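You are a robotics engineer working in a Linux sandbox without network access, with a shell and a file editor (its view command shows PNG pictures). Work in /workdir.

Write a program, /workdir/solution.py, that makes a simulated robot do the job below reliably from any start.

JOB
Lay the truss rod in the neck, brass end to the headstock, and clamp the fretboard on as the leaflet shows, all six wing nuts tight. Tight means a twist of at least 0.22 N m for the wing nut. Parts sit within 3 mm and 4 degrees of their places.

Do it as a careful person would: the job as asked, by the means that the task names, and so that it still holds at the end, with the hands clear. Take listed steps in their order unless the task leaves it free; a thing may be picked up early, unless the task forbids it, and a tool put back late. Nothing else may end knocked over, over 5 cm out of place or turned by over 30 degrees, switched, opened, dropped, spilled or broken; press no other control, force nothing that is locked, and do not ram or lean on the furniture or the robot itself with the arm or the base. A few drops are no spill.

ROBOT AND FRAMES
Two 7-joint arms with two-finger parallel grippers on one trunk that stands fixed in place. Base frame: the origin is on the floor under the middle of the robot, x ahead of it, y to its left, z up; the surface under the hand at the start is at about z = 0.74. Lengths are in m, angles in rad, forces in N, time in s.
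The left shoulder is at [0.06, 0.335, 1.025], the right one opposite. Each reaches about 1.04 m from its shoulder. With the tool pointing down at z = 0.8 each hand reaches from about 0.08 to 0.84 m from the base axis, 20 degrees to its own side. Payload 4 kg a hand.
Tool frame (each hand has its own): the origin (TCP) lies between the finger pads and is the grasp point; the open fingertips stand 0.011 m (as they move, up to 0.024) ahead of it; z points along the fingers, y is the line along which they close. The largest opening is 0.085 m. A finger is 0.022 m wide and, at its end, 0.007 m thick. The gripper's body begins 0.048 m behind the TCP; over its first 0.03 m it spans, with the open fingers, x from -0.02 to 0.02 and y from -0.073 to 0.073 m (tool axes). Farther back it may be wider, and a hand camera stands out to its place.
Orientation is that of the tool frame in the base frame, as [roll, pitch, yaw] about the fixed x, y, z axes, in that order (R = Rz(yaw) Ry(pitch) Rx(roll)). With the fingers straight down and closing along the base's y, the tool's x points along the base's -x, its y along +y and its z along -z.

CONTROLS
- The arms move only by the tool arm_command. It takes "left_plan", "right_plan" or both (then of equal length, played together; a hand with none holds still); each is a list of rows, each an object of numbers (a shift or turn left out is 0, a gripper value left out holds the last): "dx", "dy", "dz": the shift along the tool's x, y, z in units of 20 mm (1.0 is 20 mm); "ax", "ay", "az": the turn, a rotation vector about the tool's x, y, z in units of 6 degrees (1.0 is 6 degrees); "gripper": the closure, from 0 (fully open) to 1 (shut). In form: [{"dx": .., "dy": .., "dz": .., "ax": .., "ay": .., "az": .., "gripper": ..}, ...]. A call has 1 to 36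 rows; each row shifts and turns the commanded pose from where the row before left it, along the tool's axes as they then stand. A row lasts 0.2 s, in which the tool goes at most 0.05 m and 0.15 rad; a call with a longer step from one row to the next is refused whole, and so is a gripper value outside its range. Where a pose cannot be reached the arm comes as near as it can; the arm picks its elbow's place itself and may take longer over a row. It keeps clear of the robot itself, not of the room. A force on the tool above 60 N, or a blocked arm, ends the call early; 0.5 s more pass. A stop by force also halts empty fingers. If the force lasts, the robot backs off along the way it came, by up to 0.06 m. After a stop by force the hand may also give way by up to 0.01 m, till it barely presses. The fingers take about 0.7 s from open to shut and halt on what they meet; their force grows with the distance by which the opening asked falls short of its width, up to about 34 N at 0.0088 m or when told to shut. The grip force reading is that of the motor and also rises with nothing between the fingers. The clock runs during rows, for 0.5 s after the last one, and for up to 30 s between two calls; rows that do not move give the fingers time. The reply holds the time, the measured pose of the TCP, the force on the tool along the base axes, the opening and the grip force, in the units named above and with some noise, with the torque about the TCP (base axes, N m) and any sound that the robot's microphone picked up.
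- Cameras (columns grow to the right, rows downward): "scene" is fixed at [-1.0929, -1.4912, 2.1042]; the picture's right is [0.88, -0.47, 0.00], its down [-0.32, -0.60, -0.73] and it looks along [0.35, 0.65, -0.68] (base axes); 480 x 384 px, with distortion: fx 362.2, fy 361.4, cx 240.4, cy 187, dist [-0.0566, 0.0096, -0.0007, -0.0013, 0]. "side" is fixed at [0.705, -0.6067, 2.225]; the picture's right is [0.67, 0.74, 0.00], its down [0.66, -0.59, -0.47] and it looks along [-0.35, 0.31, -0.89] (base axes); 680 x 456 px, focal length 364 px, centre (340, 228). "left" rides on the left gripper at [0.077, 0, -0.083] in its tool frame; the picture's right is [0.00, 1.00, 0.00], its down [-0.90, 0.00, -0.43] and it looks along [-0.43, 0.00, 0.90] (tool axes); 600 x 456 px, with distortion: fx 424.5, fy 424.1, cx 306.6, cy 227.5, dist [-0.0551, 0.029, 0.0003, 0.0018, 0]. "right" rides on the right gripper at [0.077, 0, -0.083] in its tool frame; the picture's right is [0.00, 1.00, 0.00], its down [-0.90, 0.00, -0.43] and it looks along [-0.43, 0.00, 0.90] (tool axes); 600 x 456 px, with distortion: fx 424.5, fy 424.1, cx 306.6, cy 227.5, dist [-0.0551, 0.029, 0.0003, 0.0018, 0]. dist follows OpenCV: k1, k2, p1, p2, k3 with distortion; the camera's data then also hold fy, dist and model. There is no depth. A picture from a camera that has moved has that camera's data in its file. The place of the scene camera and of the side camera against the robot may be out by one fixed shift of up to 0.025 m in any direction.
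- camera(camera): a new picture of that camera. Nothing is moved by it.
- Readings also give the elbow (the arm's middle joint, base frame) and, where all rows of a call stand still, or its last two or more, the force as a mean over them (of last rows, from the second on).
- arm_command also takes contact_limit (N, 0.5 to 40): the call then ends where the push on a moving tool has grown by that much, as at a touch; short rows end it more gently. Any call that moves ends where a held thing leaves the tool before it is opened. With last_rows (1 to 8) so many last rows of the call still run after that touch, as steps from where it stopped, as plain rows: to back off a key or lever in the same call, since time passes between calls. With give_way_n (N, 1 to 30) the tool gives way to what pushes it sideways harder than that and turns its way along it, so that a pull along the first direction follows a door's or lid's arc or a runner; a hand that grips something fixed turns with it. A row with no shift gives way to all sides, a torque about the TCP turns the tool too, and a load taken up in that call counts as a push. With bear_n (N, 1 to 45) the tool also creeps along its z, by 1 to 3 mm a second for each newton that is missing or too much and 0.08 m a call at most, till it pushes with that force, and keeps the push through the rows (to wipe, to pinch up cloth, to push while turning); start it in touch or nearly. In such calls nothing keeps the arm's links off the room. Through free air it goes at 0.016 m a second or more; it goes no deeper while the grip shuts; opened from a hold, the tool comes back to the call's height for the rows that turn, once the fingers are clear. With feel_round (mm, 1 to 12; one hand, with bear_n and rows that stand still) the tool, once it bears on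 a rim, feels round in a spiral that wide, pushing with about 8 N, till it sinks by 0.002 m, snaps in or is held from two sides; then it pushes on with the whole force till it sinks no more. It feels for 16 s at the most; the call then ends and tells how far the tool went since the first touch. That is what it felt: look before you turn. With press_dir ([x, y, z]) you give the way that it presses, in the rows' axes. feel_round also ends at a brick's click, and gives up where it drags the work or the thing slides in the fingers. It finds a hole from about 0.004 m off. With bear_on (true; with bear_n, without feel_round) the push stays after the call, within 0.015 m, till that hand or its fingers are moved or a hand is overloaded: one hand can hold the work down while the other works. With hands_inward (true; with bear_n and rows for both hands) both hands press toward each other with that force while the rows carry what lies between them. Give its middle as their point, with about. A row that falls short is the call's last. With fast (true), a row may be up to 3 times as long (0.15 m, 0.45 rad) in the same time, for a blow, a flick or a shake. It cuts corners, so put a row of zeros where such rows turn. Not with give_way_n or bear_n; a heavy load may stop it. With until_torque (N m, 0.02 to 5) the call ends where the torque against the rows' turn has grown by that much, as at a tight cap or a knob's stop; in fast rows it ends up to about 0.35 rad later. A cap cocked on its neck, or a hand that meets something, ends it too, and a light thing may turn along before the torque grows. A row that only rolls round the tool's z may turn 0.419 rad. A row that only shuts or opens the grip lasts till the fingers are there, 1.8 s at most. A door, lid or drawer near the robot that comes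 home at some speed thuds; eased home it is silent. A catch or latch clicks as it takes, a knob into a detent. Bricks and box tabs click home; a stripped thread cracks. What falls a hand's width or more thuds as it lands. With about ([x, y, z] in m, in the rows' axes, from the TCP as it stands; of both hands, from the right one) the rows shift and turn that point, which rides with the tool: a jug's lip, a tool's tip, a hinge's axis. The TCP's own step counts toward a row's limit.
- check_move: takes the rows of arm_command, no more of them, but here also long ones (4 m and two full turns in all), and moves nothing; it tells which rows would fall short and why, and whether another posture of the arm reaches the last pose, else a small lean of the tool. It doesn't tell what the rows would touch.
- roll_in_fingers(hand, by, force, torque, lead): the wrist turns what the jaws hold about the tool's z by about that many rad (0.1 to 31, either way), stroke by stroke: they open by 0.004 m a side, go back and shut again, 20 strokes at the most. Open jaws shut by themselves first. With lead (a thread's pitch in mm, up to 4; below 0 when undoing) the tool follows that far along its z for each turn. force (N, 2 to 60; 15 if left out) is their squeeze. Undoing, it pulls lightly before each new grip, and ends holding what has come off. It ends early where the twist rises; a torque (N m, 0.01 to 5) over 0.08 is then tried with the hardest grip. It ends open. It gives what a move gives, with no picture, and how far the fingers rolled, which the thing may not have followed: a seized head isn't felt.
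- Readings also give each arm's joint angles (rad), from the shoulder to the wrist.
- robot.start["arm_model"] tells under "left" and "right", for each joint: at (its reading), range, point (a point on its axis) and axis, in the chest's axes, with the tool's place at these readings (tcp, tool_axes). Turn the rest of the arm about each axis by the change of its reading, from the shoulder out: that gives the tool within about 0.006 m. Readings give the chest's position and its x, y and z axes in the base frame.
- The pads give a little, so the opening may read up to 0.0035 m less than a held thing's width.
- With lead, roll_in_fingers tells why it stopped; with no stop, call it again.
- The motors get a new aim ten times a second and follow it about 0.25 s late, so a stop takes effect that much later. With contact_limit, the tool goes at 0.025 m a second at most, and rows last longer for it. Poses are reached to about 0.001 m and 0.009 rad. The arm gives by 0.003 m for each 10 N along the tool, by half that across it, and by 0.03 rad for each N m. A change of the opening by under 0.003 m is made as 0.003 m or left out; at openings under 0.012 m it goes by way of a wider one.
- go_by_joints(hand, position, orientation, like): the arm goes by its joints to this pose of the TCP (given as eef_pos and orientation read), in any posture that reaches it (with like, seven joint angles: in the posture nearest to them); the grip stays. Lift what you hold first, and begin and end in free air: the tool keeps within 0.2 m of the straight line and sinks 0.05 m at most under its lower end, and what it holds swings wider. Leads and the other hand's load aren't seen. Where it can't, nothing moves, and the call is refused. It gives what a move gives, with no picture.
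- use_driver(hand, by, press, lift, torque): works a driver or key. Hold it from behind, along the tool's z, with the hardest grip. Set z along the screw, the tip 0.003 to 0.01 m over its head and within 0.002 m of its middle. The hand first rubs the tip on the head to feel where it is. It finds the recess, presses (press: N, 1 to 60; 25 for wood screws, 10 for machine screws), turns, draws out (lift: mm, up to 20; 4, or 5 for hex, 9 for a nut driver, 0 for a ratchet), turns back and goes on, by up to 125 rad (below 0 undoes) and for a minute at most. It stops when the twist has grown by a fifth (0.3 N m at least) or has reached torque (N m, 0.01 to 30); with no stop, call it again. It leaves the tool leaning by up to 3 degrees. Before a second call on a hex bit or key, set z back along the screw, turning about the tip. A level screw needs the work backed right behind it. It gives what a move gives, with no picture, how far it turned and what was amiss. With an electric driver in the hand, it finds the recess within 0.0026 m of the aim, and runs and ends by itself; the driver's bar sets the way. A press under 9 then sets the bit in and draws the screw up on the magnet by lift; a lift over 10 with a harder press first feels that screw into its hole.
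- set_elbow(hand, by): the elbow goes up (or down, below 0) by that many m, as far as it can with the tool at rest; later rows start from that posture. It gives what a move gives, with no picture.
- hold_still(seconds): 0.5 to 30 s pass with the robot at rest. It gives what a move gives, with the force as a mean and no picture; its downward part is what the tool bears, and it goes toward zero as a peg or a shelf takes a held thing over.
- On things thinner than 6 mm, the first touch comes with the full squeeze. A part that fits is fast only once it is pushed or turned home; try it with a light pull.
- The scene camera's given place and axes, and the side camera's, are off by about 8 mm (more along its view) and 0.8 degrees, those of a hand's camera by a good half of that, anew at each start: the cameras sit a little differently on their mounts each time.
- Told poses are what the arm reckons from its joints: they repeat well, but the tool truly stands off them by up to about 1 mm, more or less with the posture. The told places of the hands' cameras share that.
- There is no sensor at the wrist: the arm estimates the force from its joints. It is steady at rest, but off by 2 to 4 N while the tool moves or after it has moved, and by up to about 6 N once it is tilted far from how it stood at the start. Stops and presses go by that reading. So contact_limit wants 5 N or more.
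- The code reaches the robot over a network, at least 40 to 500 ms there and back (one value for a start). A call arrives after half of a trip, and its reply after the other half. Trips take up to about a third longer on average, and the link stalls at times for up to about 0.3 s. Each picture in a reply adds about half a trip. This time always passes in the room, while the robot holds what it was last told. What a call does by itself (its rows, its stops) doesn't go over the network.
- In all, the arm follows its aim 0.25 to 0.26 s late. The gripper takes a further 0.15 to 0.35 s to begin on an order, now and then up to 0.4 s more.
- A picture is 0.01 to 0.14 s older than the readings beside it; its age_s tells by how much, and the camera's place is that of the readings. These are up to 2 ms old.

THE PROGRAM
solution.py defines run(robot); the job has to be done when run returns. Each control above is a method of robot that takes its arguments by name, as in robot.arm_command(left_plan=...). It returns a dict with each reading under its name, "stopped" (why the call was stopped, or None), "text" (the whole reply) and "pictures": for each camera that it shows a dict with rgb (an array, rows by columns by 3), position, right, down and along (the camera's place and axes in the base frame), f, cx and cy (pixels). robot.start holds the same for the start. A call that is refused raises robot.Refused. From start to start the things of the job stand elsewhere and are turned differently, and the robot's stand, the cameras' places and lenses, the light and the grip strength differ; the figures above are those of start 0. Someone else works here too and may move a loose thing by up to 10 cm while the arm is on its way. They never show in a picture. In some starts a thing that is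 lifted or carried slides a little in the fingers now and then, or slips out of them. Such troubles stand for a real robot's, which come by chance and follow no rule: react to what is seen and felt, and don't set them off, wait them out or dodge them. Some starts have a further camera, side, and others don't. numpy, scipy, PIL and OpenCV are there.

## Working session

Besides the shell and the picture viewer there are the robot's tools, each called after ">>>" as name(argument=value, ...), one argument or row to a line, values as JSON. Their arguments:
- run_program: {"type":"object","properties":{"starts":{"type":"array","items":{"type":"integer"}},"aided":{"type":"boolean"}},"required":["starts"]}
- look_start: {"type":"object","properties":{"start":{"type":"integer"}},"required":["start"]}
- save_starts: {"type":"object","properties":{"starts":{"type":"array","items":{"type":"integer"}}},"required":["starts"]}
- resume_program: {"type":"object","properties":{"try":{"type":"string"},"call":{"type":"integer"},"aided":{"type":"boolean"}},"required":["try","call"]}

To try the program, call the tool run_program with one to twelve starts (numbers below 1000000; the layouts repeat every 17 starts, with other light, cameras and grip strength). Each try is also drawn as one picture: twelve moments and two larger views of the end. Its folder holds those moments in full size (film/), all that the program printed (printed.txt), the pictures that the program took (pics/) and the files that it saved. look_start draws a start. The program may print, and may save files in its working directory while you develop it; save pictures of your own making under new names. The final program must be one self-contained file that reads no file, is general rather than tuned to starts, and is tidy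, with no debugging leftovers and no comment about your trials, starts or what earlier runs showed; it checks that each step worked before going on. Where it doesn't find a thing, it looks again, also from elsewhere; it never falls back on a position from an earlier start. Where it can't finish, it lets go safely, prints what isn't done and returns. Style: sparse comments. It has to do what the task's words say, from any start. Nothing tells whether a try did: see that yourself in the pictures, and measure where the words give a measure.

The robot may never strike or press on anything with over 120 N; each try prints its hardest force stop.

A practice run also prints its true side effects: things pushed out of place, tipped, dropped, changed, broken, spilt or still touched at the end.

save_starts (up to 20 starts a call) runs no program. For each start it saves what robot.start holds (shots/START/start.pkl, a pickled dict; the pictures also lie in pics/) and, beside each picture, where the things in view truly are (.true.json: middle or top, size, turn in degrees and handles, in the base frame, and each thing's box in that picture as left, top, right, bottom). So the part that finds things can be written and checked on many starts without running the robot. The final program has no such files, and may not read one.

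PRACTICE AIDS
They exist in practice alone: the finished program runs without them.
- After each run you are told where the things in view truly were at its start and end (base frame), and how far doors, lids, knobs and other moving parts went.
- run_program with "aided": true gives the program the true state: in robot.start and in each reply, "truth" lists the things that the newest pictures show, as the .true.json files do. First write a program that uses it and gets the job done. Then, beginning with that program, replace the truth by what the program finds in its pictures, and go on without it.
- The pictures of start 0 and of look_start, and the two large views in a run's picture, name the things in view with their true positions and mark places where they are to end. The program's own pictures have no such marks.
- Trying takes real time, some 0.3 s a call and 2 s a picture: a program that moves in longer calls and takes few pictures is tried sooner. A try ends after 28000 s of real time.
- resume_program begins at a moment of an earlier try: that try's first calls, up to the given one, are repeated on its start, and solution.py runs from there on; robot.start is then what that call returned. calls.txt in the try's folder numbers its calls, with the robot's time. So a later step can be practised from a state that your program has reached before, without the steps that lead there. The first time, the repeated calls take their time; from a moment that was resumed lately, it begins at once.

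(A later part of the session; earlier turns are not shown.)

```bash
cd /workdir && cat src/d_find.py src/e_arm.py
```

```text
# ---------------------------------------------------------------- finding things

class Tints:
    """Colours as logarithms against the bench's."""

    def __init__(self, image):
        r, g, b = np.moveaxis(np.log(image + 0.015), -1, 0)
        self.red, self.yellow, self.light = r - g, g - b, g


class Map(Tints):
    """Views laid flat on a level plane."""

    def __init__(self, views, z, blockers=(), area=None, step=2.0):
        self.step = step
        self.points = np.stack(np.meshgrid(np.arange(200, 1020, step), np.arange(-800, 800, step), z, indexing="ij"), -1)[:, :, 0]
        shape = self.points.shape[:2]
        image, best = np.ones((*shape, 3), np.float32), np.zeros(shape)
        for view in views:
            uv = view.project(self.points.reshape(-1, 3)).reshape(*shape, 2)
            eye = view.camera[:3, 3]
            worth = (sample(view.free_mask(blockers), uv) > 0.99) * (eye[2] - z) / norm(self.points - eye) ** 3
            blur = 0.4 * step * view.focal[0] / (eye[2] - z)
            image[worth > best] = sample(cv2.GaussianBlur(view.image, (0, 0), blur), uv)[worth > best]
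            best = np.maximum(best, worth)
        super().__init__(image)
        self.seen = best > 0
        if area is not None:
            self.seen &= above(area, self.points)

    def match(self, likeness, outline, yaws, count=1, band=8.0):
        """The best places for an outline that is like that inside and unlike it in a band around, with their scores."""
        like = (likeness(self) * self.seen).astype(np.float32)
        half = int((norm(np.array(outline)).max() + band) / self.step) + 2

        def corners(yaw, middle):
            return [np.int32((np.array(outline) @ rot(Z * yaw)[:2, :2].T / self.step + middle)[:, ::-1] * 16)]

        def best_at(yaw):
            inside = cv2.fillPoly(np.zeros((2 * half + 1,) * 2, np.uint8), corners(yaw, half), 1, shift=4)
            around = (cv2.distanceTransform(1 - inside, cv2.DIST_L2, 3) <= band / self.step) - inside
            kernel = np.float32(inside / inside.sum() - 0.5 * around / around.sum())
            score = cv2.filter2D(like, -1, kernel, borderType=cv2.BORDER_CONSTANT)
            return float(score.max()), yaw, np.unravel_index(score.argmax(), score.shape)

        found = []
        for _ in range(count):
            score, yaw, cell = max(map(best_at, yaws))
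            found.append((flat(*self.points[cell], yaw), score))
            cv2.fillPoly(like, corners(yaw, cell), 0, shift=4)
        return found


def above(box, points):
    return box.distance(points * (1, 1, 0) + Z * box.pose[2, 3]) < 0


def bench_colour(views, bench):
    """The commonest colour in front of the robot."""
    points = np.array([(x, y, bench) for x in range(300, 900, 10) for y in range(-400, 400, 10)], float)
    colours = np.log(1.0 + np.concatenate([sample(v.rgb, v.project(points[v.sees(points)])[None])[0] for v in views]))
    spots = np.c_[np.diff(colours) / 0.04, colours[:, 1] / 0.15]
    near = norm(spots[::20, None] - spots) < 1
    return np.exp(colours[near[near.sum(1).argmax()]].mean(0)).astype(np.float32)


def ramp(values, none, full):
    return np.clip((values - none) / (full - none), 0, 1)


def neck_like(m):
    return ramp(m.red, 0.1, 0.18) * ramp(m.red, 0.5, 0.4) * ramp(m.light, -0.85, -0.6) * ramp(m.yellow, -0.02, 0.04)


def bench_like(m):
    return ramp(np.abs(m.red), 0.1, 0.06) * ramp(np.abs(m.yellow), 0.14, 0.08) * ramp(m.light, -0.6, -0.45)


def paper_like(m):
    return ramp(m.yellow, -0.06, -0.14) * ramp(m.light, -0.5, -0.2)


def rod_like(m):
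    return ramp(m.yellow, -0.15, -0.45) * ramp(m.red, -0.05, -0.25)


def fretboard_like(m):
    return ramp(m.light, -0.5, -0.75) * ramp(m.red, 0.05, 0.12) * ramp(m.red, 0.5, 0.4) * ramp(m.yellow, 0.08, 0.02)


def caul_like(m):
    around = cv2.GaussianBlur(np.clip(m.light, -0.3, 0.3), (0, 0), 40 / m.step)
    return bench_like(m) * ramp(m.light - around, -0.1, 0.2)


def board_like(m):
    return ramp(m.red, 0.05, 0.11) * ramp(m.red, 0.3, 0.25) * ramp(m.light, -0.15, -0.3) * ramp(m.yellow, -0.08, -0.03)


def bar_like(m):
    return ramp(m.red, 0.4, 0.6)


def steel_like(m):
    return ramp(m.yellow, -0.07, -0.17) * ramp(m.red, -0.35, -0.25) * ramp(m.red, 0.1, 0.0)


def brass_like(m):
    return ramp(m.yellow, 0.35, 0.55) * ramp(m.red, 0.5, 0.4)


def find_bench(views, z):
    """The bench's top as a box."""
    m = Map(views, z, step=4.0)
    labels, _ = ndimage.label(ndimage.binary_opening((bench_like(m) > 0.5) & m.seen, iterations=2))
    points = m.points[labels == np.bincount(labels.ravel())[1:].argmax() + 1]
    return Box(points.min(0) - Z * 100, points.max(0))


def find_jig(views, z):
    m = Map(views, z + NECK_TOP)
    side = [(-235, 28), (235, 21), (273, 38), (387, 38), (417, 12)]
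    body = side + [(x, -y) for x, y in side[::-1]]
    pose, score = m.match(neck_like, body, np.pi / 2 + np.arange(-12, 12.1, 1.5) * DEG)[0]
    return pose if score > 0.3 else None


def find_leaflet(views, bench):
    """The pose of the leaflet's lower edge."""
    m = Map(views, bench.corners()[-1, 2], area=bench)
    pose, score = m.match(paper_like, rectangle(-210, 210, 10), np.pi / 2 + np.arange(-30, 31) * DEG)[0]
    return pose @ frame((0, 11, 0)) if score > 0.5 else None


def find_patches(views, likeness, z, areas, blockers, bench):
    """Where patches of some colour and of an area in that range lie on the bench, the best seen first."""
    found = []
    for view in views:
        free = view.free_mask(blockers)
        like = likeness(Tints(cv2.GaussianBlur(view.image, (0, 0), 0.8))) * free > 0.5
        _, _, stats, middles = cv2.connectedComponentsWithStats(np.uint8(ndimage.binary_closing(like)))
        for (left, top, wide, high, pixels), uv in zip(stats[1:], middles[1:]):
            point = view.on_level(uv, z)
            way = view.camera[:3, 3] - point
            scale = norm(way) / view.focal[0]
            if areas[0] < pixels * scale ** 2 < areas[1] and max(wide, high) * scale < 75 and above(bench.grown(-6), point):
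                whole = free[max(top - 2, 0):top + high + 2, max(left - 2, 0):left + wide + 2].all()
                found.append((norm(way) / unit(way)[2] ** 2 * (1 if whole else 3), point))
    points = []
    for _, point in sorted(found, key=lambda item: item[0]):
        if all(norm(point - other) > 20 for other in points):
            points.append(point)
    return points


def nut_maps(view, blockers):
    """+1 where a view shows bare steel and -1 where not, and twice the direction of its edges as cosine and sine."""
    image = cv2.GaussianBlur(view.image, (0, 0), 0.8)
    down, right = np.gradient(np.log(image + 0.15), axis=(0, 1))
    strength = (down ** 2 + right ** 2).mean(2) + 0.012 ** 2
    steel = (2 * steel_like(Tints(image)) - 1) * view.free_mask(blockers)
    return np.dstack([steel, (down ** 2 - right ** 2).mean(2) / strength, -2 * (down * right).mean(2) / strength])


def nut_scores(view, maps, places, axes):
    """How well nut poses explain a picture's steel and edges. Faces that mirror the bench do not look like steel."""
    sight = np.einsum("ni,nij->nj", unit(view.camera[:3, 3] - places), axes).astype(np.float32)
    middle, edges = places.mean(0), NUT_EDGES
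    slopes = np.float32(axes.transpose(0, 2, 1) @ (view.project(middle + np.eye(3)) - view.project(middle - np.eye(3))) / 2)
    origins, normals = np.float32(view.project(places)[:, None]), NUT_NORMALS[::3]
    facing = sight @ normals.T
    upward = 2 * facing * (axes[:, 2] @ normals.T) - (sight * axes[:, 2]).sum(1)[:, None]
    steel = sample(maps[..., 0], origins + NUT_POINTS[::3] @ slopes) * np.maximum(facing, 0) * ramp(upward, -0.25, 0.15)
    front, behind = sight @ edges.face.T, sight @ edges.beyond.T
    u, v = np.moveaxis(np.float32(edges.along) @ slopes, -1, 0)
    cosine, sine = np.moveaxis(sample(maps[..., 1:], origins + np.float32(edges.point) @ slopes), -1, 0)
    along = (cosine * (u * u - v * v) + sine * 2 * u * v) / (u * u + v * v + 1)
    return steel.sum(1) + (along * np.where(edges.outline, front * behind < 0, front > 0.1)).sum(1)


# The ways in which a nut rests, as roll and tilt in degrees.
NUT_LIES = [[(0, 90), (-20, 90), (20, 90)], [(0, 0), (0, 180)], [(0, 120), (0, 120), (0, 145), (0, 70)]]


def search_nut(views, maps, point, floors, lies, chance):
    """Search a wing nut's poses about a point, beginning with those lies. Returns the best."""
    count = 6000
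    angles = np.c_[chance.choice(lies, count) + chance.normal(size=(count, 2)) * 3, chance.uniform(0, 360, count)]
    turns = Rotation.from_euler("zxz", angles, degrees=True)
    middles = point + chance.normal(size=(count, 3)) * 3.5
    middles[:, 2] = chance.choice(floors, count) - (turns.as_matrix()[:, 2] @ (NUT.cloud - Z * 10).T).min(1)
    for generation in range(14):
        width, axes = 0.75 ** generation, turns.as_matrix()
        places = middles - 10 * axes[:, :, 2]
        scores = sum(nut_scores(view, cv2.GaussianBlur(seen, (0, 0), 0.7 + 2.3 * width), places, axes) for view, seen in zip(views, maps))
        lowest = places[:, 2] + (axes[:, 2] @ NUT.cloud.T).min(1)
        order = np.argsort(2 * np.maximum(np.abs(lowest[:, None] - floors).min(1) - 1, 0) - scores / len(views))
        pose = frame(places[order[0]], axes[order[0]])
        parents = np.repeat(order[:max(10, int(150 * width))], 10 if generation < 5 else 20)
        steps = chance.normal(size=(len(parents), 6)) * width * (np.diff(parents, prepend=-1) == 0)[:, None]
        turns, middles = Rotation.from_rotvec(0.2 * steps[:, 3:]) * turns[parents], middles[parents] + 2 * steps[:, :3]
    return pose


def afloat(pose, floors):
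    """How far a nut is above or below the nearest of the heights on which it may rest."""
    return min(carry(pose, NUT_POINTS)[:, 2].min() - 0.2 - floors, key=abs)


def rested(pose, floors, within):
    """A nut's pose with the errors taken out that it can't have if it stands or lies on something level."""
    axes, axis = pose[:3, :3], pose[:3, 2]
    for target in (Z, -Z, axis * (1, 1, 0)):
        if angle_between(axis, target) < within:
            axes = swing(axis, target) @ axes
    pose = frame(carry(pose, Z * 12) - 12 * axes[:, 2], axes)
    return shifted(pose, -Z * 0.7 * afloat(pose, floors)) if abs(afloat(pose, floors)) < 3 else pose


def fit_nut(views, point, floors, blockers=()):
    """The pose of a wing nut near a point, and the agreement of its edges."""
    fits, chance, maps = [], np.random.default_rng(0), [nut_maps(view, blockers) for view in views]
    for _ in range(2):
        for lies in NUT_LIES:
            found = search_nut(views, maps, point, floors, lies, chance)
            for start in (found, rested(found, floors, 25 * DEG)):
                pose, share = refine(views, NUT_EDGES, start, (1, 1, 1, 0.1, 0.1, 0.1), reaches=(4, 3, 2))
                fits.append((pose, share - 0.05 * max(abs(afloat(pose, floors)) - 1.5, 0)))
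        pose, share = best(fits)
        if share > 0.72:
            break
    score = np.mean([nut_scores(view, seen, pose[None, :3, 3], pose[None, :3, :3]) for view, seen in zip(views, maps)])
    return rested(pose, floors, 8 * DEG), share * ramp(score, 30, 50)


def fit_pin(views, expected, floors, blockers, cover):
    """The pose of a pin that is where it is expected, or stands or lies near by, and the agreement of its edges."""
    maps = [cv2.dilate(brass_like(Tints(cv2.GaussianBlur(view.image, (0, 0), 1.2))) * view.free_mask(blockers), None)
            for view in views]
    offsets = np.mgrid[-PIN_RANGE:PIN_RANGE:2, -PIN_RANGE:PIN_RANGE:2].reshape(2, -1).T
    spots, axis = carry(expected, -Z * 15)[:2] + offsets, np.linspace(-Z * 2, -Z * 28, 7)

    def brass(points):
        return np.mean([sample(seen, view.project(points)).mean(1) for view, seen in zip(views, maps)], 0)

    def likeliest(lies, count):
        found = []
        for floor, lie in itertools.product(floors, lies):
            places = np.c_[spots, np.full(len(spots), floor)]
            scores = brass(places[:, None] + carry(lie, axis)) - norm(offsets) / 400
            found.append((scores.max(), shifted(lie, places[scores.argmax()])))
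        return [pose for _, pose in sorted(found, key=lambda item: -item[0])[:count]]

    def fit(start, span, propped=False):
        middle, lying = frame(carry(start, -Z * 15)), abs(start[2, 2]) < 0.99
        start = search(views, PIN.edges, start, (span, span, 0, 0, 0, 0.12 * lying), cover, middle)
        spread = (2, 2, 3, 0.15, 0.15, 0.15) if propped else (1, 1, 0, 0, 0, 0.1) if lying else (1, 1, 0.7, 0, 0, 0)
        pose, share = refine(views, PIN.edges, start, spread, cover, about=middle)
        return pose, share * ramp(brass(carry(pose, axis)[None])[0], 0.2, 0.4) - 0.1 * propped

    fits = [fit(expected, 6)]
    if fits[0][1] < 0.6:
        lies = [flat(0, 0, 2.5, yaw * DEG) @ PIN_LYING for yaw in range(0, 180, 10)]
        lying = likeliest(lies, 5)
        fits += [fit(start, 3) for start in likeliest([frame(Z * 30)], 3) + lying]
        slants = [frame(-Z * 15, rot(Y * angle)) @ frame(Z * 15) for angle in both_ways((20, 45))]
        fits += [fit(start @ slant, 3, True) for start in lying[:3] for slant in slants]
    return best(fits)


# For each flat part: how many there are, its colour, its outline, and the heights at which its top may lie.
LOOKS = [(BOARD, 1, board_like, rectangle(-85, 85, 70), (9,)),
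         (ROD, 1, rod_like, rectangle(-196, 196, 3.5), (9, 30, 52)),
         (FRETBOARD, 1, fretboard_like, TAPER, (23, 6, 40, 60)),
         (CAUL, 1, caul_like, rectangle(-220, 220, 25), (24, 50, 82)),
         (BAR, 3, bar_like, rectangle(-62, 62, 12.5), (12, 36, 60, 95))]


def either_way(pose):
    return pose, pose @ flat(0, 0, 0, np.pi)


def fit_flat(views, part, pose, along, across, turn, blockers=()):
    pose = search(views, part.edges, pose, (along, across, 0, 0, 0, turn), blockers)
    if part.long:
        pose = search(views, part.edges, pose, (25, 0, 0, 0, 0, 0), blockers)
    return refine(views, part.edges, pose, (3, 3, 0.7, 0.002, 0.0007, 0.03), blockers)


def fit_askew(views, part, pose, blockers=()):
    """Fit a part that may have come to lie on something else."""
    fits, lever = [fit_flat(views, part, pose, 8, 8, 2 * DEG, blockers)], norm(part.cloud).max()
    for rise, (roll, tip) in itertools.product((-10, 0, 10), ((0, -12), (0, 0), (0, 12), (-0.35, 0), (0.35, 0))):
        start = pose @ frame(Z * rise, rot((roll, tip / lever, 0)))
        start = search(views, part.edges, start, (8, 8, 0, 0, 0, 6 / lever), blockers)
        if part.long:
            start = search(views, part.edges, start, (25, 0, 0, 0, 0, 0), blockers)
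        found, share = refine(views, part.edges, start, (3, 3, 5, 0.03 + abs(roll) / 3, 6 / lever, 3 / lever), blockers, (8, 5, 3, 2))
        fits.append((found, share - 0.08 - abs(roll) / 5))
    return best(fits)


def find_flat(views, maps, part, likeness, outline, yaw, count):
    """Poses of flat parts. They mostly lie along the jig, and level at the first map's height."""
    found, span = [], (10, 6, (1.5 if part.long else 4) * DEG)
    sweeps = ([np.arange(-10, 11)] if part.long else []) + [np.arange(-90, 90, 1.5 if part.long else 4)]
    for (rank, level), turns in ((item, turns) for item in enumerate(maps) for turns in sweeps):
        for start, score in level.match(likeness, outline, yaw + turns * DEG, count + 1):
            if score < 0.25 or any(norm(start[:2, 3] - other[:2, 3]) < 18 for other in found):
                continue
            pose, share = best(fit_flat(views, part, way, *span) for way in either_way(start))
            if share < part.proof and rank:
                pose, share = best(fit_askew(views, part, way) for way in either_way(start))
            if share > max(part.proof, 0.5) and all(norm(pose[:2, 3] - other[:2, 3]) > 15 for other in found):
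                found.append(pose)
            if len(found) == count:
                return found
    return found


# ---------------------------------------------------------------- the arms

UPPER_ARM, FOREARM, WRIST = 420.8, 314.3, 309.5
OPEN = 85.0
PLAIN_POSTURE = [0, 0.15, 0, 1.9, 0, 0.25, 0]


def hand_axes(camera_side, lean=0.0, toward=None):
    """Fingers down with the camera on the side of that heading, then leaning toward a heading (the same if left out)."""
    toward = camera_side if toward is None else toward
    return rot(np.array([np.sin(toward), -np.cos(toward), 0]) * lean) @ rot(Z * (camera_side + np.pi)) @ DOWN


def lean_of(pose):
    return angle_between(pose[:3, 2], -Z)


def straightened(pose):
    return frame(pose[:3, 3], swing(pose[:3, 2], -Z) @ pose[:3, :3])


class Arm:
    def __init__(self, cell, name):
        self.cell, self.name = cell, name
        self.side = 1 if name == "left" else -1
        self.shoulder = np.array([60.0, 335 * self.side, 1025])
        self.base, self.mount = np.eye(4), MOUNT
        self.bench_colour = np.float32([165, 146, 117])
        self.offset = np.array(cell.readings["pictures"][name]["position"]) * 1000 - (self.told @ MOUNT)[:3, 3]
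        self.told_aim, self.moves = self.told, 0
        self.load, self.in_hand, self.origin = None, None, None
        self.asked = None

    def reading(self, what):
        return np.array(self.cell.readings[f"{self.name}_{what}"], float)

    @property
    def told(self):
        return frame(self.reading("eef_pos") * 1000, Rotation.from_euler("xyz", self.reading("orientation")).as_matrix())

    @property
    def tool(self):
        return self.base @ self.told

    @property
    def aim(self):
        return self.base @ self.told_aim

    @property
    def opening(self):
        return float(self.reading("width")) * 1000

    @property
    def torque(self):
        return self.reading("ft_torque")[2]

    @property
    def boxes(self):
        return [box.placed(self.tool) for box in finger_boxes(self.opening) + HAND_BODY]

    @property
    def contorted(self):
        """Whether shoulder or wrist has swung round into a posture in which it soon meets its stop."""
        joints = self.reading("joint angles")
        return np.abs(joints[0:5:2]).max() > 2 or joints[5] < -0.6

    def clouds(self, opening):
        """Points on the hand and on what it holds."""
        return hand_clouds(round(opening)) + ([carry(self.in_hand, self.load.part.cloud)] if self.load else [])

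    def bearing(self, point):
        return np.arctan2(*(point - self.shoulder)[1::-1])

    def level_heading(self, pose):
        return heading(straightened(pose))

    def twist(self, pose):
        """About where the last joint stands in this pose."""
        return wrap(-self.side * (self.level_heading(pose) - self.bearing(pose[:3, 3] - WRIST * pose[:3, 2])))

    def stretch(self, pose):
        return norm(pose[:3, 3] - WRIST * pose[:3, 2] - self.shoulder)

    def reaches(self, pose, slack=0.0):
        """With a slack of 1 right up to the joints' ends."""
        wrist = pose[:3, 3] - WRIST * pose[:3, 2]
        span = norm(wrist - self.shoulder)
        if not 290 - 30 * slack < span < 724 + 9 * slack or wrist[0] < 190 - 50 * slack or wrist[2] < 850 - 20 * slack:
            return False
        if abs(self.twist(pose)) > 2.75 + 0.4 * slack:
            return False
        along = unit(wrist - self.shoulder)
        part = (UPPER_ARM ** 2 - FOREARM ** 2 + span ** 2) / (2 * span)
        elbow = self.shoulder + along * part + unit(Z - along * along[2]) * np.sqrt(max(UPPER_ARM ** 2 - part ** 2, 0))
        # Where the upper arm stands upright, the shoulder may swing round.
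        forward = (elbow - self.shoulder) @ unit(along * (1, 1, 0))
        return forward > 70 - 50 * slack and angle_between(wrist - elbow, pose[:3, 2]) < 1.9 + 0.12 * slack

    def raised(self, pose, z):
        """The pose at that height or above, drawn in or out as far as the arm's reach demands."""
        pose = shifted(pose, Z * max(0, z - pose[2, 3]))
        inward = unit((self.shoulder - pose[:3, 3] + WRIST * pose[:3, 2]) * (1, 1, 0))
        options = [shifted(pose, inward * far) for far in sorted(range(-100, 200, 10), key=abs)]
        return next((option for option in options if self.reaches(option, 0.6)), pose)

    def strain(self, pose):
        stretch = self.stretch(pose)
        return 0.06 * self.twist(pose) ** 2 + max(stretch - 680, 0) / 100 + max(400 - stretch, 0) / 200 + stretch / 2000

    def rows(self, poses):
        steps = [inv(before) @ pose for before, pose in zip([self.aim, *poses], poses)]
        return [dict(zip(("dx", "dy", "dz", "ax", "ay", "az"), np.r_[step[:3, 3] / 20, rotvec(step) / (6 * DEG)].tolist()))
                for step in steps]

    def can_follow(self, poses):
        some = poses[::-int(np.ceil(len(poses) / 36))][::-1]
        self.cell.call("check_move", **{f"{self.name}_plan": self.rows(some)})
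        return "short" not in self.cell.readings["text"]

    def play(self, poses, opening=None, **options):
        """Send poses as rows. Returns why the motion ended early, or None."""
        for first in range(0, len(poses), 36):
            some = poses[first:first + 36]
            rows = self.rows(some)
            for row, asked in zip(rows, np.broadcast_to(opening, len(poses))[first:]):
                if asked is not None and asked != self.asked:
                    self.asked, row["gripper"] = asked, float(1 - asked / OPEN)
            stopped = self.cell.call("arm_command", **{f"{self.name}_plan": rows}, **options)
            self.told_aim = inv(self.base) @ some[-1]
            if self.load:
                self.load.pose = self.tool @ self.in_hand
            lag = difference(self.told, self.told_aim)
            if not stopped and "bear_n" not in options and (norm(lag[:3]) > 8 or norm(lag[3:]) > 4 * DEG):
                stopped = "the arm fell short"
            if stopped or "bear_n" in options:
                self.told_aim, self.moves, self.asked = self.told, 0, None
            if stopped and self.load and "left the tool" in stopped:
                name, self.load = self.load.part.name, None
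                raise Trouble(f"the {name} slipped out of the fingers")
            if stopped:
                return stopped
        return None

    def line(self, start, goal, step=40.0, turn=0.13):
        """Poses along a straight, eased way. The hand turns the way round that its last joint allows."""
        twist = self.twist(start)
        if np.array_equal(start, self.aim):
            joint = self.reading("joint angles")[6]
            twist = joint + wrap(twist - joint) if abs(twist) > 2.4 else twist
        bearings = [self.bearing(pose[:3, 3] - WRIST * pose[:3, 2]) for pose in (start, goal)]
        first = self.level_heading(start)
        spin = wrap(bearings[1] - bearings[0]) - self.side * (self.twist(goal) - twist)
        leans = [rotvec(swing(-Z, pose[:3, 2])) for pose in (start, goal)]
        rows = max(norm(goal[:3, 3] - start[:3, 3]) / step, (abs(spin) + norm(leans[1] - leans[0])) / turn)
        pace = np.ones(max(int(np.ceil(rows)), 1))
        pace = np.r_[0.5, pace, 0.5] if rows > 1.5 else pace
        return [frame(start[:3, 3] + (goal[:3, 3] - start[:3, 3]) * s,
                      rot(leans[0] + (leans[1] - leans[0]) * s) @ hand_axes(first + spin * s))
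                for s in np.cumsum(pace) / pace.sum()]

    def route(self, goals, **pace):
        poses = [self.aim]
        for goal in goals:
            poses += self.line(poses[-1], goal, **pace)
        return poses[1:]

    def move(self, *goals, opening=None, **pace):
        """Through free air."""
        stopped = self.play(self.route(goals, **pace), opening)
        if stopped:
            raise Trouble(f"the {self.name} hand was stopped on its way: {stopped}")
        self.moves += 1
        self.told_aim = nudged(self.told_aim, difference(self.told, self.told_aim) / min(self.moves + 1, 7))

    def take_posture(self, pose, joints):
        told = inv(self.base) @ pose
        self.cell.call("go_by_joints", hand=self.name, position=(told[:3, 3] / 1000).tolist(),
                       orientation=Rotation.from_matrix(told[:3, :3]).as_euler("xyz").tolist(), like=joints)
        self.told_aim, self.moves = self.told, 0

    def square_up(self, goal):
        """The motors turn the hand in steps: try aims near the goal till one leaves it true about the vertical."""
        for k in range(8):
            if abs(difference(self.tool, goal)[5]) < 0.1 * DEG:
                break
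            self.play([nudged(goal, np.r_[0, 0, 0, np.cos(2.4 * k), np.sin(2.4 * k), 0.5 * np.cos(1.5 * k)] * 0.35 * DEG)] * 2)

    def slide(self, shifts, **options):
        """Through these shifts from where the tool is aimed."""
        return self.play([shifted(self.aim, shift) for shift in shifts], **options)

    def turning(self, angle, pace=0.39, centre=None):
        """Poses that turn the hand clockwise, as seen from above, about its own z or a parallel line through centre."""
        count, pivot = int(np.ceil(abs(angle) / pace)), frame(self.aim[:3, 3] if centre is None else centre, self.aim[:3, :3])
        return [pivot @ flat(0, 0, 0, angle * (k + 1) / count) @ inv(pivot) @ self.aim for k in range(count)]

    def jaws(self, opening):
        self.play([self.aim] * 2, opening)

    def feel(self, way, limit=6.0, step=1.0):
        """Go that way until something is touched. Returns how far the tool went."""
        start, count = self.tool[:3, 3], int(np.ceil(norm(way) / step))
        self.slide([way * (k + 1) / count for k in range(count)], contact_limit=limit)
        return (self.tool[:3, 3] - start) @ unit(way)

    def feel_round(self, width, force=8.0):
        """Bear down and feel for a hole. Returns how far the tool sank."""
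        start = self.tool[2, 3]
        self.play([self.aim] * 2, bear_n=force, feel_round=width, press_dir=(-self.aim[2, :3]).tolist())
        return start - self.tool[2, 3]

    def look(self):
        return View(self, self.cell.picture(self.name))

    def view_poses(self, target, distance, twists, slants):
        """Poses in reach from which the camera looks at target; a slant of 0 is straight down."""
        target = np.asarray(target, float)
        for slant, twist in itertools.product(slants, twists):
            axes = hand_axes(self.bearing(target) - self.side * twist, 25.5 * DEG - slant)
            pose = frame(target - axes @ (MOUNT[:3, 3] + MOUNT[:3, 2] * distance), axes)
            if self.reaches(pose):
                yield pose
```

```bash
cd /workdir && cat src/f_cell.py
```

```text
# ---------------------------------------------------------------- the work cell

# Spots that the left hand's camera looks at to cover its half of the bench: x, y, distance and slant.
SURVEYS = [[(690, 300, 530, 0), (380, 300, 530, 0.4)],
           [(400, 130, 430, 0.35), (760, 130, 430, 0.2), (760, 460, 430, 0.2), (400, 460, 430, 0.35)]]


class Cell:
    """The robot and what it knows of the bench."""

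    def __init__(self, robot):
        self.robot, self.readings = robot, dict(robot.start)
        self.left, self.right = Arm(self, "left"), Arm(self, "right")
        self.arms = (self.left, self.right)
        self.level, self.bench, self.jig, self.leaflet = 740.0, None, None, []
        self.fixtures, self.things, self.surveys = [], [], itertools.cycle(SURVEYS)

    def call(self, control, **arguments):
        try:
            reply = getattr(self.robot, control)(**arguments)
        except self.robot.Refused as refusal:
            raise Trouble(f"{control} was refused: {refusal}") from refusal
        self.readings.update(reply)
        return reply["stopped"]

    def picture(self, camera):
        return self.robot.camera(camera=camera)["pictures"][camera]

    def nearest(self, point):
        return min(self.arms, key=lambda arm: norm(point - arm.shoulder))

    def loose(self, part):
        return [thing for thing in self.things if thing.part is part and not thing.fitted]

    def fitted(self, part):
        return [thing for thing in self.things if thing.part is part and thing.fitted]

    def boxes(self, skip=()):
        skip = [*skip, *(arm.load for arm in self.arms)]
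        return self.fixtures + [box for thing in self.things if thing not in skip for box in thing.boxes]

    def other_brass(self):
        """What might be taken for a loose pin."""
        ends = [BRASS_END.placed(thing.pose) for thing in self.things if thing.part is ROD]
        return self.leaflet + ends + [box for pin in self.fitted(PIN) for box in pin.boxes]

    def obstacles(self, arm, skip=()):
        """All that stands in an arm's way, the other hand included."""
        other = self.arms[arm is self.left]
        return Obstacles(self.boxes(skip) + [box.grown(12) for box in other.boxes] + (other.load.boxes if other.load else []))

    def ways(self, arm, goal):
        """Ways to a pose, the lowest first."""
        yield [goal]
        start = arm.aim
        for z, straighten in itertools.product((max(start[2, 3], goal[2, 3]), 850, 905, 950, 1020), range(3)):
            up = arm.raised(straightened(start) if straighten else start, z)
            over = arm.raised(straightened(goal) if straighten > 1 else goal, z)
            middle = arm.line(up, over, step=10)
            middle = middle[len(middle) // 2]
            yield [up, over, goal]
            for x in (660, 560):
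                if middle[0, 3] > x:
                    yield [up, shifted(middle, X * (x - middle[0, 3])), over, goal]

    def way(self, arm, goal, opening=0):
        """The lowest free way to a pose, or None."""
        obstacles, clouds = self.obstacles(arm), arm.clouds(max(arm.opening, opening))
        need = min(14, obstacles.gap(clouds, arm.aim), obstacles.gap(clouds, goal)) - 0.5
        for slack in (0.7, 1.2):
            for way in self.ways(arm, goal):
                poses = arm.route(way, step=15, turn=0.1)
                within = [arm.reaches(pose, slack) for pose in poses]
                if not arm.reaches(arm.aim, slack):
                    within = within[within.index(True):] if any(within[:20]) else within
                if all(within) and all(obstacles.gap(clouds, pose) > need for pose in poses):
                    return way
        return None

    def unwind(self, arm):
        """Bring an arm back into its plain posture, by way of a pose in which shoulder and wrist are nearly straight."""
        place = (633, 335 * arm.side, 1090)
        way = self.way(arm, frame(place, hand_axes(arm.level_heading(arm.aim), 48 * DEG, 0)))
        if way:
            arm.play(arm.route(way))
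        if arm.tool[2, 3] > 980:
            with contextlib.suppress(Trouble):
                arm.take_posture(frame(place, hand_axes(0, 48 * DEG)), PLAIN_POSTURE)

    def approach(self, arm, goals, opening=None):
        """Go to the first of the goals that there is a free way to. Returns whether there was one."""
        long_load = arm.load and arm.load.part.long
        for unwind, options in zip((arm.contorted and not arm.load, not long_load), itertools.tee(goals)):
            barred = []
            for goal in options:
                if len(barred) > 7:
                    break
                if any(norm(difference(goal, other) * (1, 1, 1, 150, 150, 150)) < 60 for other in barred):
                    continue
                if unwind and not barred:
                    self.unwind(arm)
                way = self.way(arm, goal, opening or 0)
                if way and arm.can_follow(arm.route(way)):
                    arm.move(*way, opening=opening, **(dict(step=22, turn=0.06) if long_load else {}))
                    return True
                barred.append(goal)
        return False

    def travel(self, arm, goal, opening=None):
        if not self.approach(arm, [goal], opening):
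            raise Trouble(f"the {arm.name} hand has no free way")

    def park(self, arm):
        rest = frame((430, 560 * arm.side, 990), hand_axes(0.5 * arm.side))
        if norm(arm.aim[:3, 3] - rest[:3, 3]) > 20:
            self.travel(arm, rest)

    def clear_for(self, arm):
        """Take the other hand out of the way, unless it holds something."""
        other = self.arms[arm is self.left]
        if not other.load:
            self.park(other)

    def inspect(self, arm, point, distance=180.0, slants=(0.1,), skip=(), across=np.zeros(3), seen=()):
        """Pictures of a point from different sides, at about these slants, added to those already seen."""
        self.clear_for(arm)
        obstacles, other = self.obstacles(arm), self.arms[arm is self.left]
        blockers = [box for box in self.boxes(skip) if box.distance(point + Z * 8) > 3]
        blockers += [box for box in other.boxes if box.distance(point) > 15]
        poses = [pose for far in (distance, distance + 60, distance + 130)
                 for pose in arm.view_poses(point, far, np.arange(-2.4, 2.5, 0.4), np.arange(-0.45, 1.25, 0.15))]
        views = list(seen)

        def suits(pose):
            hidden = any(box.hides((pose @ MOUNT)[:3, 3], point[None] + Z * 8, 3)[0] for box in blockers)
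            return not hidden and obstacles.gap(hand_clouds(OPEN), pose) > 20

        for slant in slants:
            def cost(pose):
                way = (pose @ MOUNT)[:3, 3] - point
                alike = sum(angle_between(way, view.camera[:3, 3] - point) < 0.5 for view in views)
                effort = 5 * abs(arm.twist(pose) - arm.twist(arm.aim)) + 12 * lean_of(pose)
                astray = abs(angle_between(way, Z) - slant) + 2 * abs(unit(way) @ across)
                return effort + 60 * astray + 0.4 * norm(way) + 100 * alike

            if self.approach(arm, filter(suits, sorted(poses, key=cost)), OPEN):
                views.append(arm.look())
        return views

    def survey(self):
        views, spots = [], next(self.surveys)
        for arm in self.arms:
            self.clear_for(arm)
            for x, y, distance, slant in spots:
                poses = arm.view_poses((x, y * arm.side, self.level), distance, (0,), slant + np.array([0, -0.1, 0.1, -0.2, 0.2]))
                if self.approach(arm, poses, OPEN):
                    views.append(arm.look())
        if len({view.arm for view in views}) < 2:
            raise Trouble("the bench can't be looked over")
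        return views

    def set_up(self):
        """Find the jig and the room around it, and calibrate the hands' cameras on it."""
        self.fixtures = [Box((200, -900, 0), (1100, 900, self.level + 110))]
        for arm in self.arms:
            arm.base, arm.mount = np.eye(4), MOUNT
        views = self.survey()
        for arm in self.arms:
            arm.bench_colour = bench_colour([view for view in views if view.arm is arm], self.level)
        self.jig = find_jig(views, self.level)
        if self.jig is None:
            raise Trouble("the neck in its jig is not to be seen")
        self.calibrate([view for arm in self.arms[::-1] for view in self.calibration_views(arm)])
        self.bench = find_bench(views, self.level)
        leaflet = find_leaflet(views, self.bench)
        self.leaflet = [] if leaflet is None else [box.placed(leaflet) for box in LEAFLET_BOXES]
        wall = Box((self.bench.corners()[-1, 0], -1000, 600), (1300, 1000, 2000))
        self.fixtures = [Box((200, -1000, 600), (1300, 1000, self.level)), wall, *self.leaflet,
                         *(box.placed(self.jig) for box in JIG_BOXES + STUD_BOXES)]
        self.take_stock(views)
        self.fixtures += [box.placed(thing.pose) for thing in self.loose(FRETBOARD) for box in REST_BOXES]

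    def calibration_views(self, arm):
        self.clear_for(arm)
        ends = carry(self.jig, [(-190, 0, 0), (205, 0, 0)])
        spots = [p for p in np.linspace(*ends, 20) if norm((p - arm.shoulder)[:2]) < 630] or [ends[int(arm.side > 0)]]
        outer, inner = (spots[-1], spots[0]) if arm is self.left else (spots[0], spots[-1])
        views = []
        for target, distance, twist, slant in ((outer, 200, 1.7, 0.45), (inner, 230, 1.2, 0.2), (inner, 200, 0, 0),
                                               (outer, 330, 0, 0.45), (outer, 200, -0.6, 0.1), (outer, 220, -1.8, 0.45)):
            poses = arm.view_poses(target, distance, (twist, twist / 2), (slant, 0.2, 0))
            if self.approach(arm, (shifted(pose, Z * max(0, self.level + 150 - pose[2, 3])) for pose in poses)):
                views.append(arm.look())
        return views

    def calibrate(self, views):
        """Fit the cameras' mounts, the arms' places and the jig to pictures of the neck and of the fingers."""
        for _ in range(3):
            fits = [(view, *refine([view], NECK, search([view], NECK, self.jig, (24, 16, 0, 0, 0, 0.026)), (5, 5, 5, 0.01, 0.01, 0.02)))
                    for view in views]
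            changes = [difference(pose, self.jig) for _, pose, share in fits if share > 0.7] or [np.zeros(6)]
            self.jig = nudged(self.jig, np.median(changes, 0) * (1, 1, 0, 0, 0, 1))
            if len(changes) == len(views):
                break
        first, middle = self.jig, frame(self.jig[:3, 3])
        spread = 2 * [5, 5, 5, 0.01, 0.01, 0.01, 0.4, 0.4, 0.4, 0.001, 0.001, 0.001] + [10, 10, 0.3, 2e-4, 2e-4, 0.03]

        def apply(x):
            for arm, own in zip(self.arms, x[:24].reshape(2, 12)):
                arm.mount, arm.base = nudged(MOUNT, own[:6]), nudged(middle, own[6:]) @ inv(middle)
            self.jig = nudged(first, x[24:])

        def misses(x):
            apply(x)
            return np.concatenate([t.misses(self.jig) for t in neck] + [t.misses(None) for t in fingers])

        neck = [trace for view, pose, share in fits if share > 0.7 for trace in traces([view], NECK, pose, 2)]
        fingers, x = [], np.zeros(30)
        for scale, reach in ((3, 5), (1.2, 3), (0.7, 2), (0.5, 2)):
            if min(sum(trace.view.arm is arm for trace in neck) for arm in self.arms) < 3:
                raise Trouble("the neck is not seen clearly")
            x = solve(misses, np.concatenate([t.weight for t in neck] + [0.3 * t.weight for t in fingers]), spread, scale, x, 2)
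            apply(x)
            neck, fingers = traces(views, NECK, self.jig, reach), traces(views, FINGERS, None, 3 * reach)
        if agreement(neck, self.jig) < 0.7:
            raise Trouble("the cameras' pictures of the neck do not agree")
        self.level = self.jig[2, 3] - NECK_TOP

    def take_stock(self, views):
        """Find all loose things anew. Pins, and flat parts that aren't found, stay listed where they were last seen."""
        before, self.things = self.things, [thing for thing in self.things if thing.fitted]
        for part, count, likeness, outline, heights in LOOKS:
            hidden = self.leaflet + [box for thing in self.fitted(part) for box in thing.boxes]
            count -= len(self.fitted(part))
            maps = (Map(views, self.level + height, hidden, self.bench) for height in heights)
            found = find_flat(views, maps, part, likeness, outline, heading(self.jig), count) if count else []
            missed = [thing.pose for thing in before if thing.part is part and not thing.fitted
                      and all(norm(thing.pose[:2, 3] - pose[:2, 3]) > 20 for pose in found)]
            self.things += [Thing(part, pose) for pose in (found + missed)[:count]]
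        hidden = self.leaflet + [box.grown(6).placed(self.jig) for box in STUD_BOXES]
        if len(self.fitted(PIN)) < 2:
            known = [pin for pin in before if pin.part is PIN and not pin.fitted and (pin.taken or not pin.vague)]
            for pin in known:
                pin.vague = pin.taken
            self.things += known or [Thing(PIN, board.pose @ frame(top)) for board in self.loose(BOARD) for top in BOARD_PINS]
        hidden += [box.grown(2) for thing in self.things if thing.fitted or thing.part in (ROD, PIN) for box in thing.boxes]
        for part, count, likeness, height, areas in ((NUT, 6, steel_like, 11, (100, 900)), (PIN, 2, brass_like, 30, (15, 260))):
            if len(self.fitted(part)) < count and (before or part is NUT):
                points = find_patches(views, likeness, self.level + height, areas, hidden, self.bench)
                self.things += [Thing(part, frame(point - part.cloud.mean(0)), vague=True) for point in points]
```

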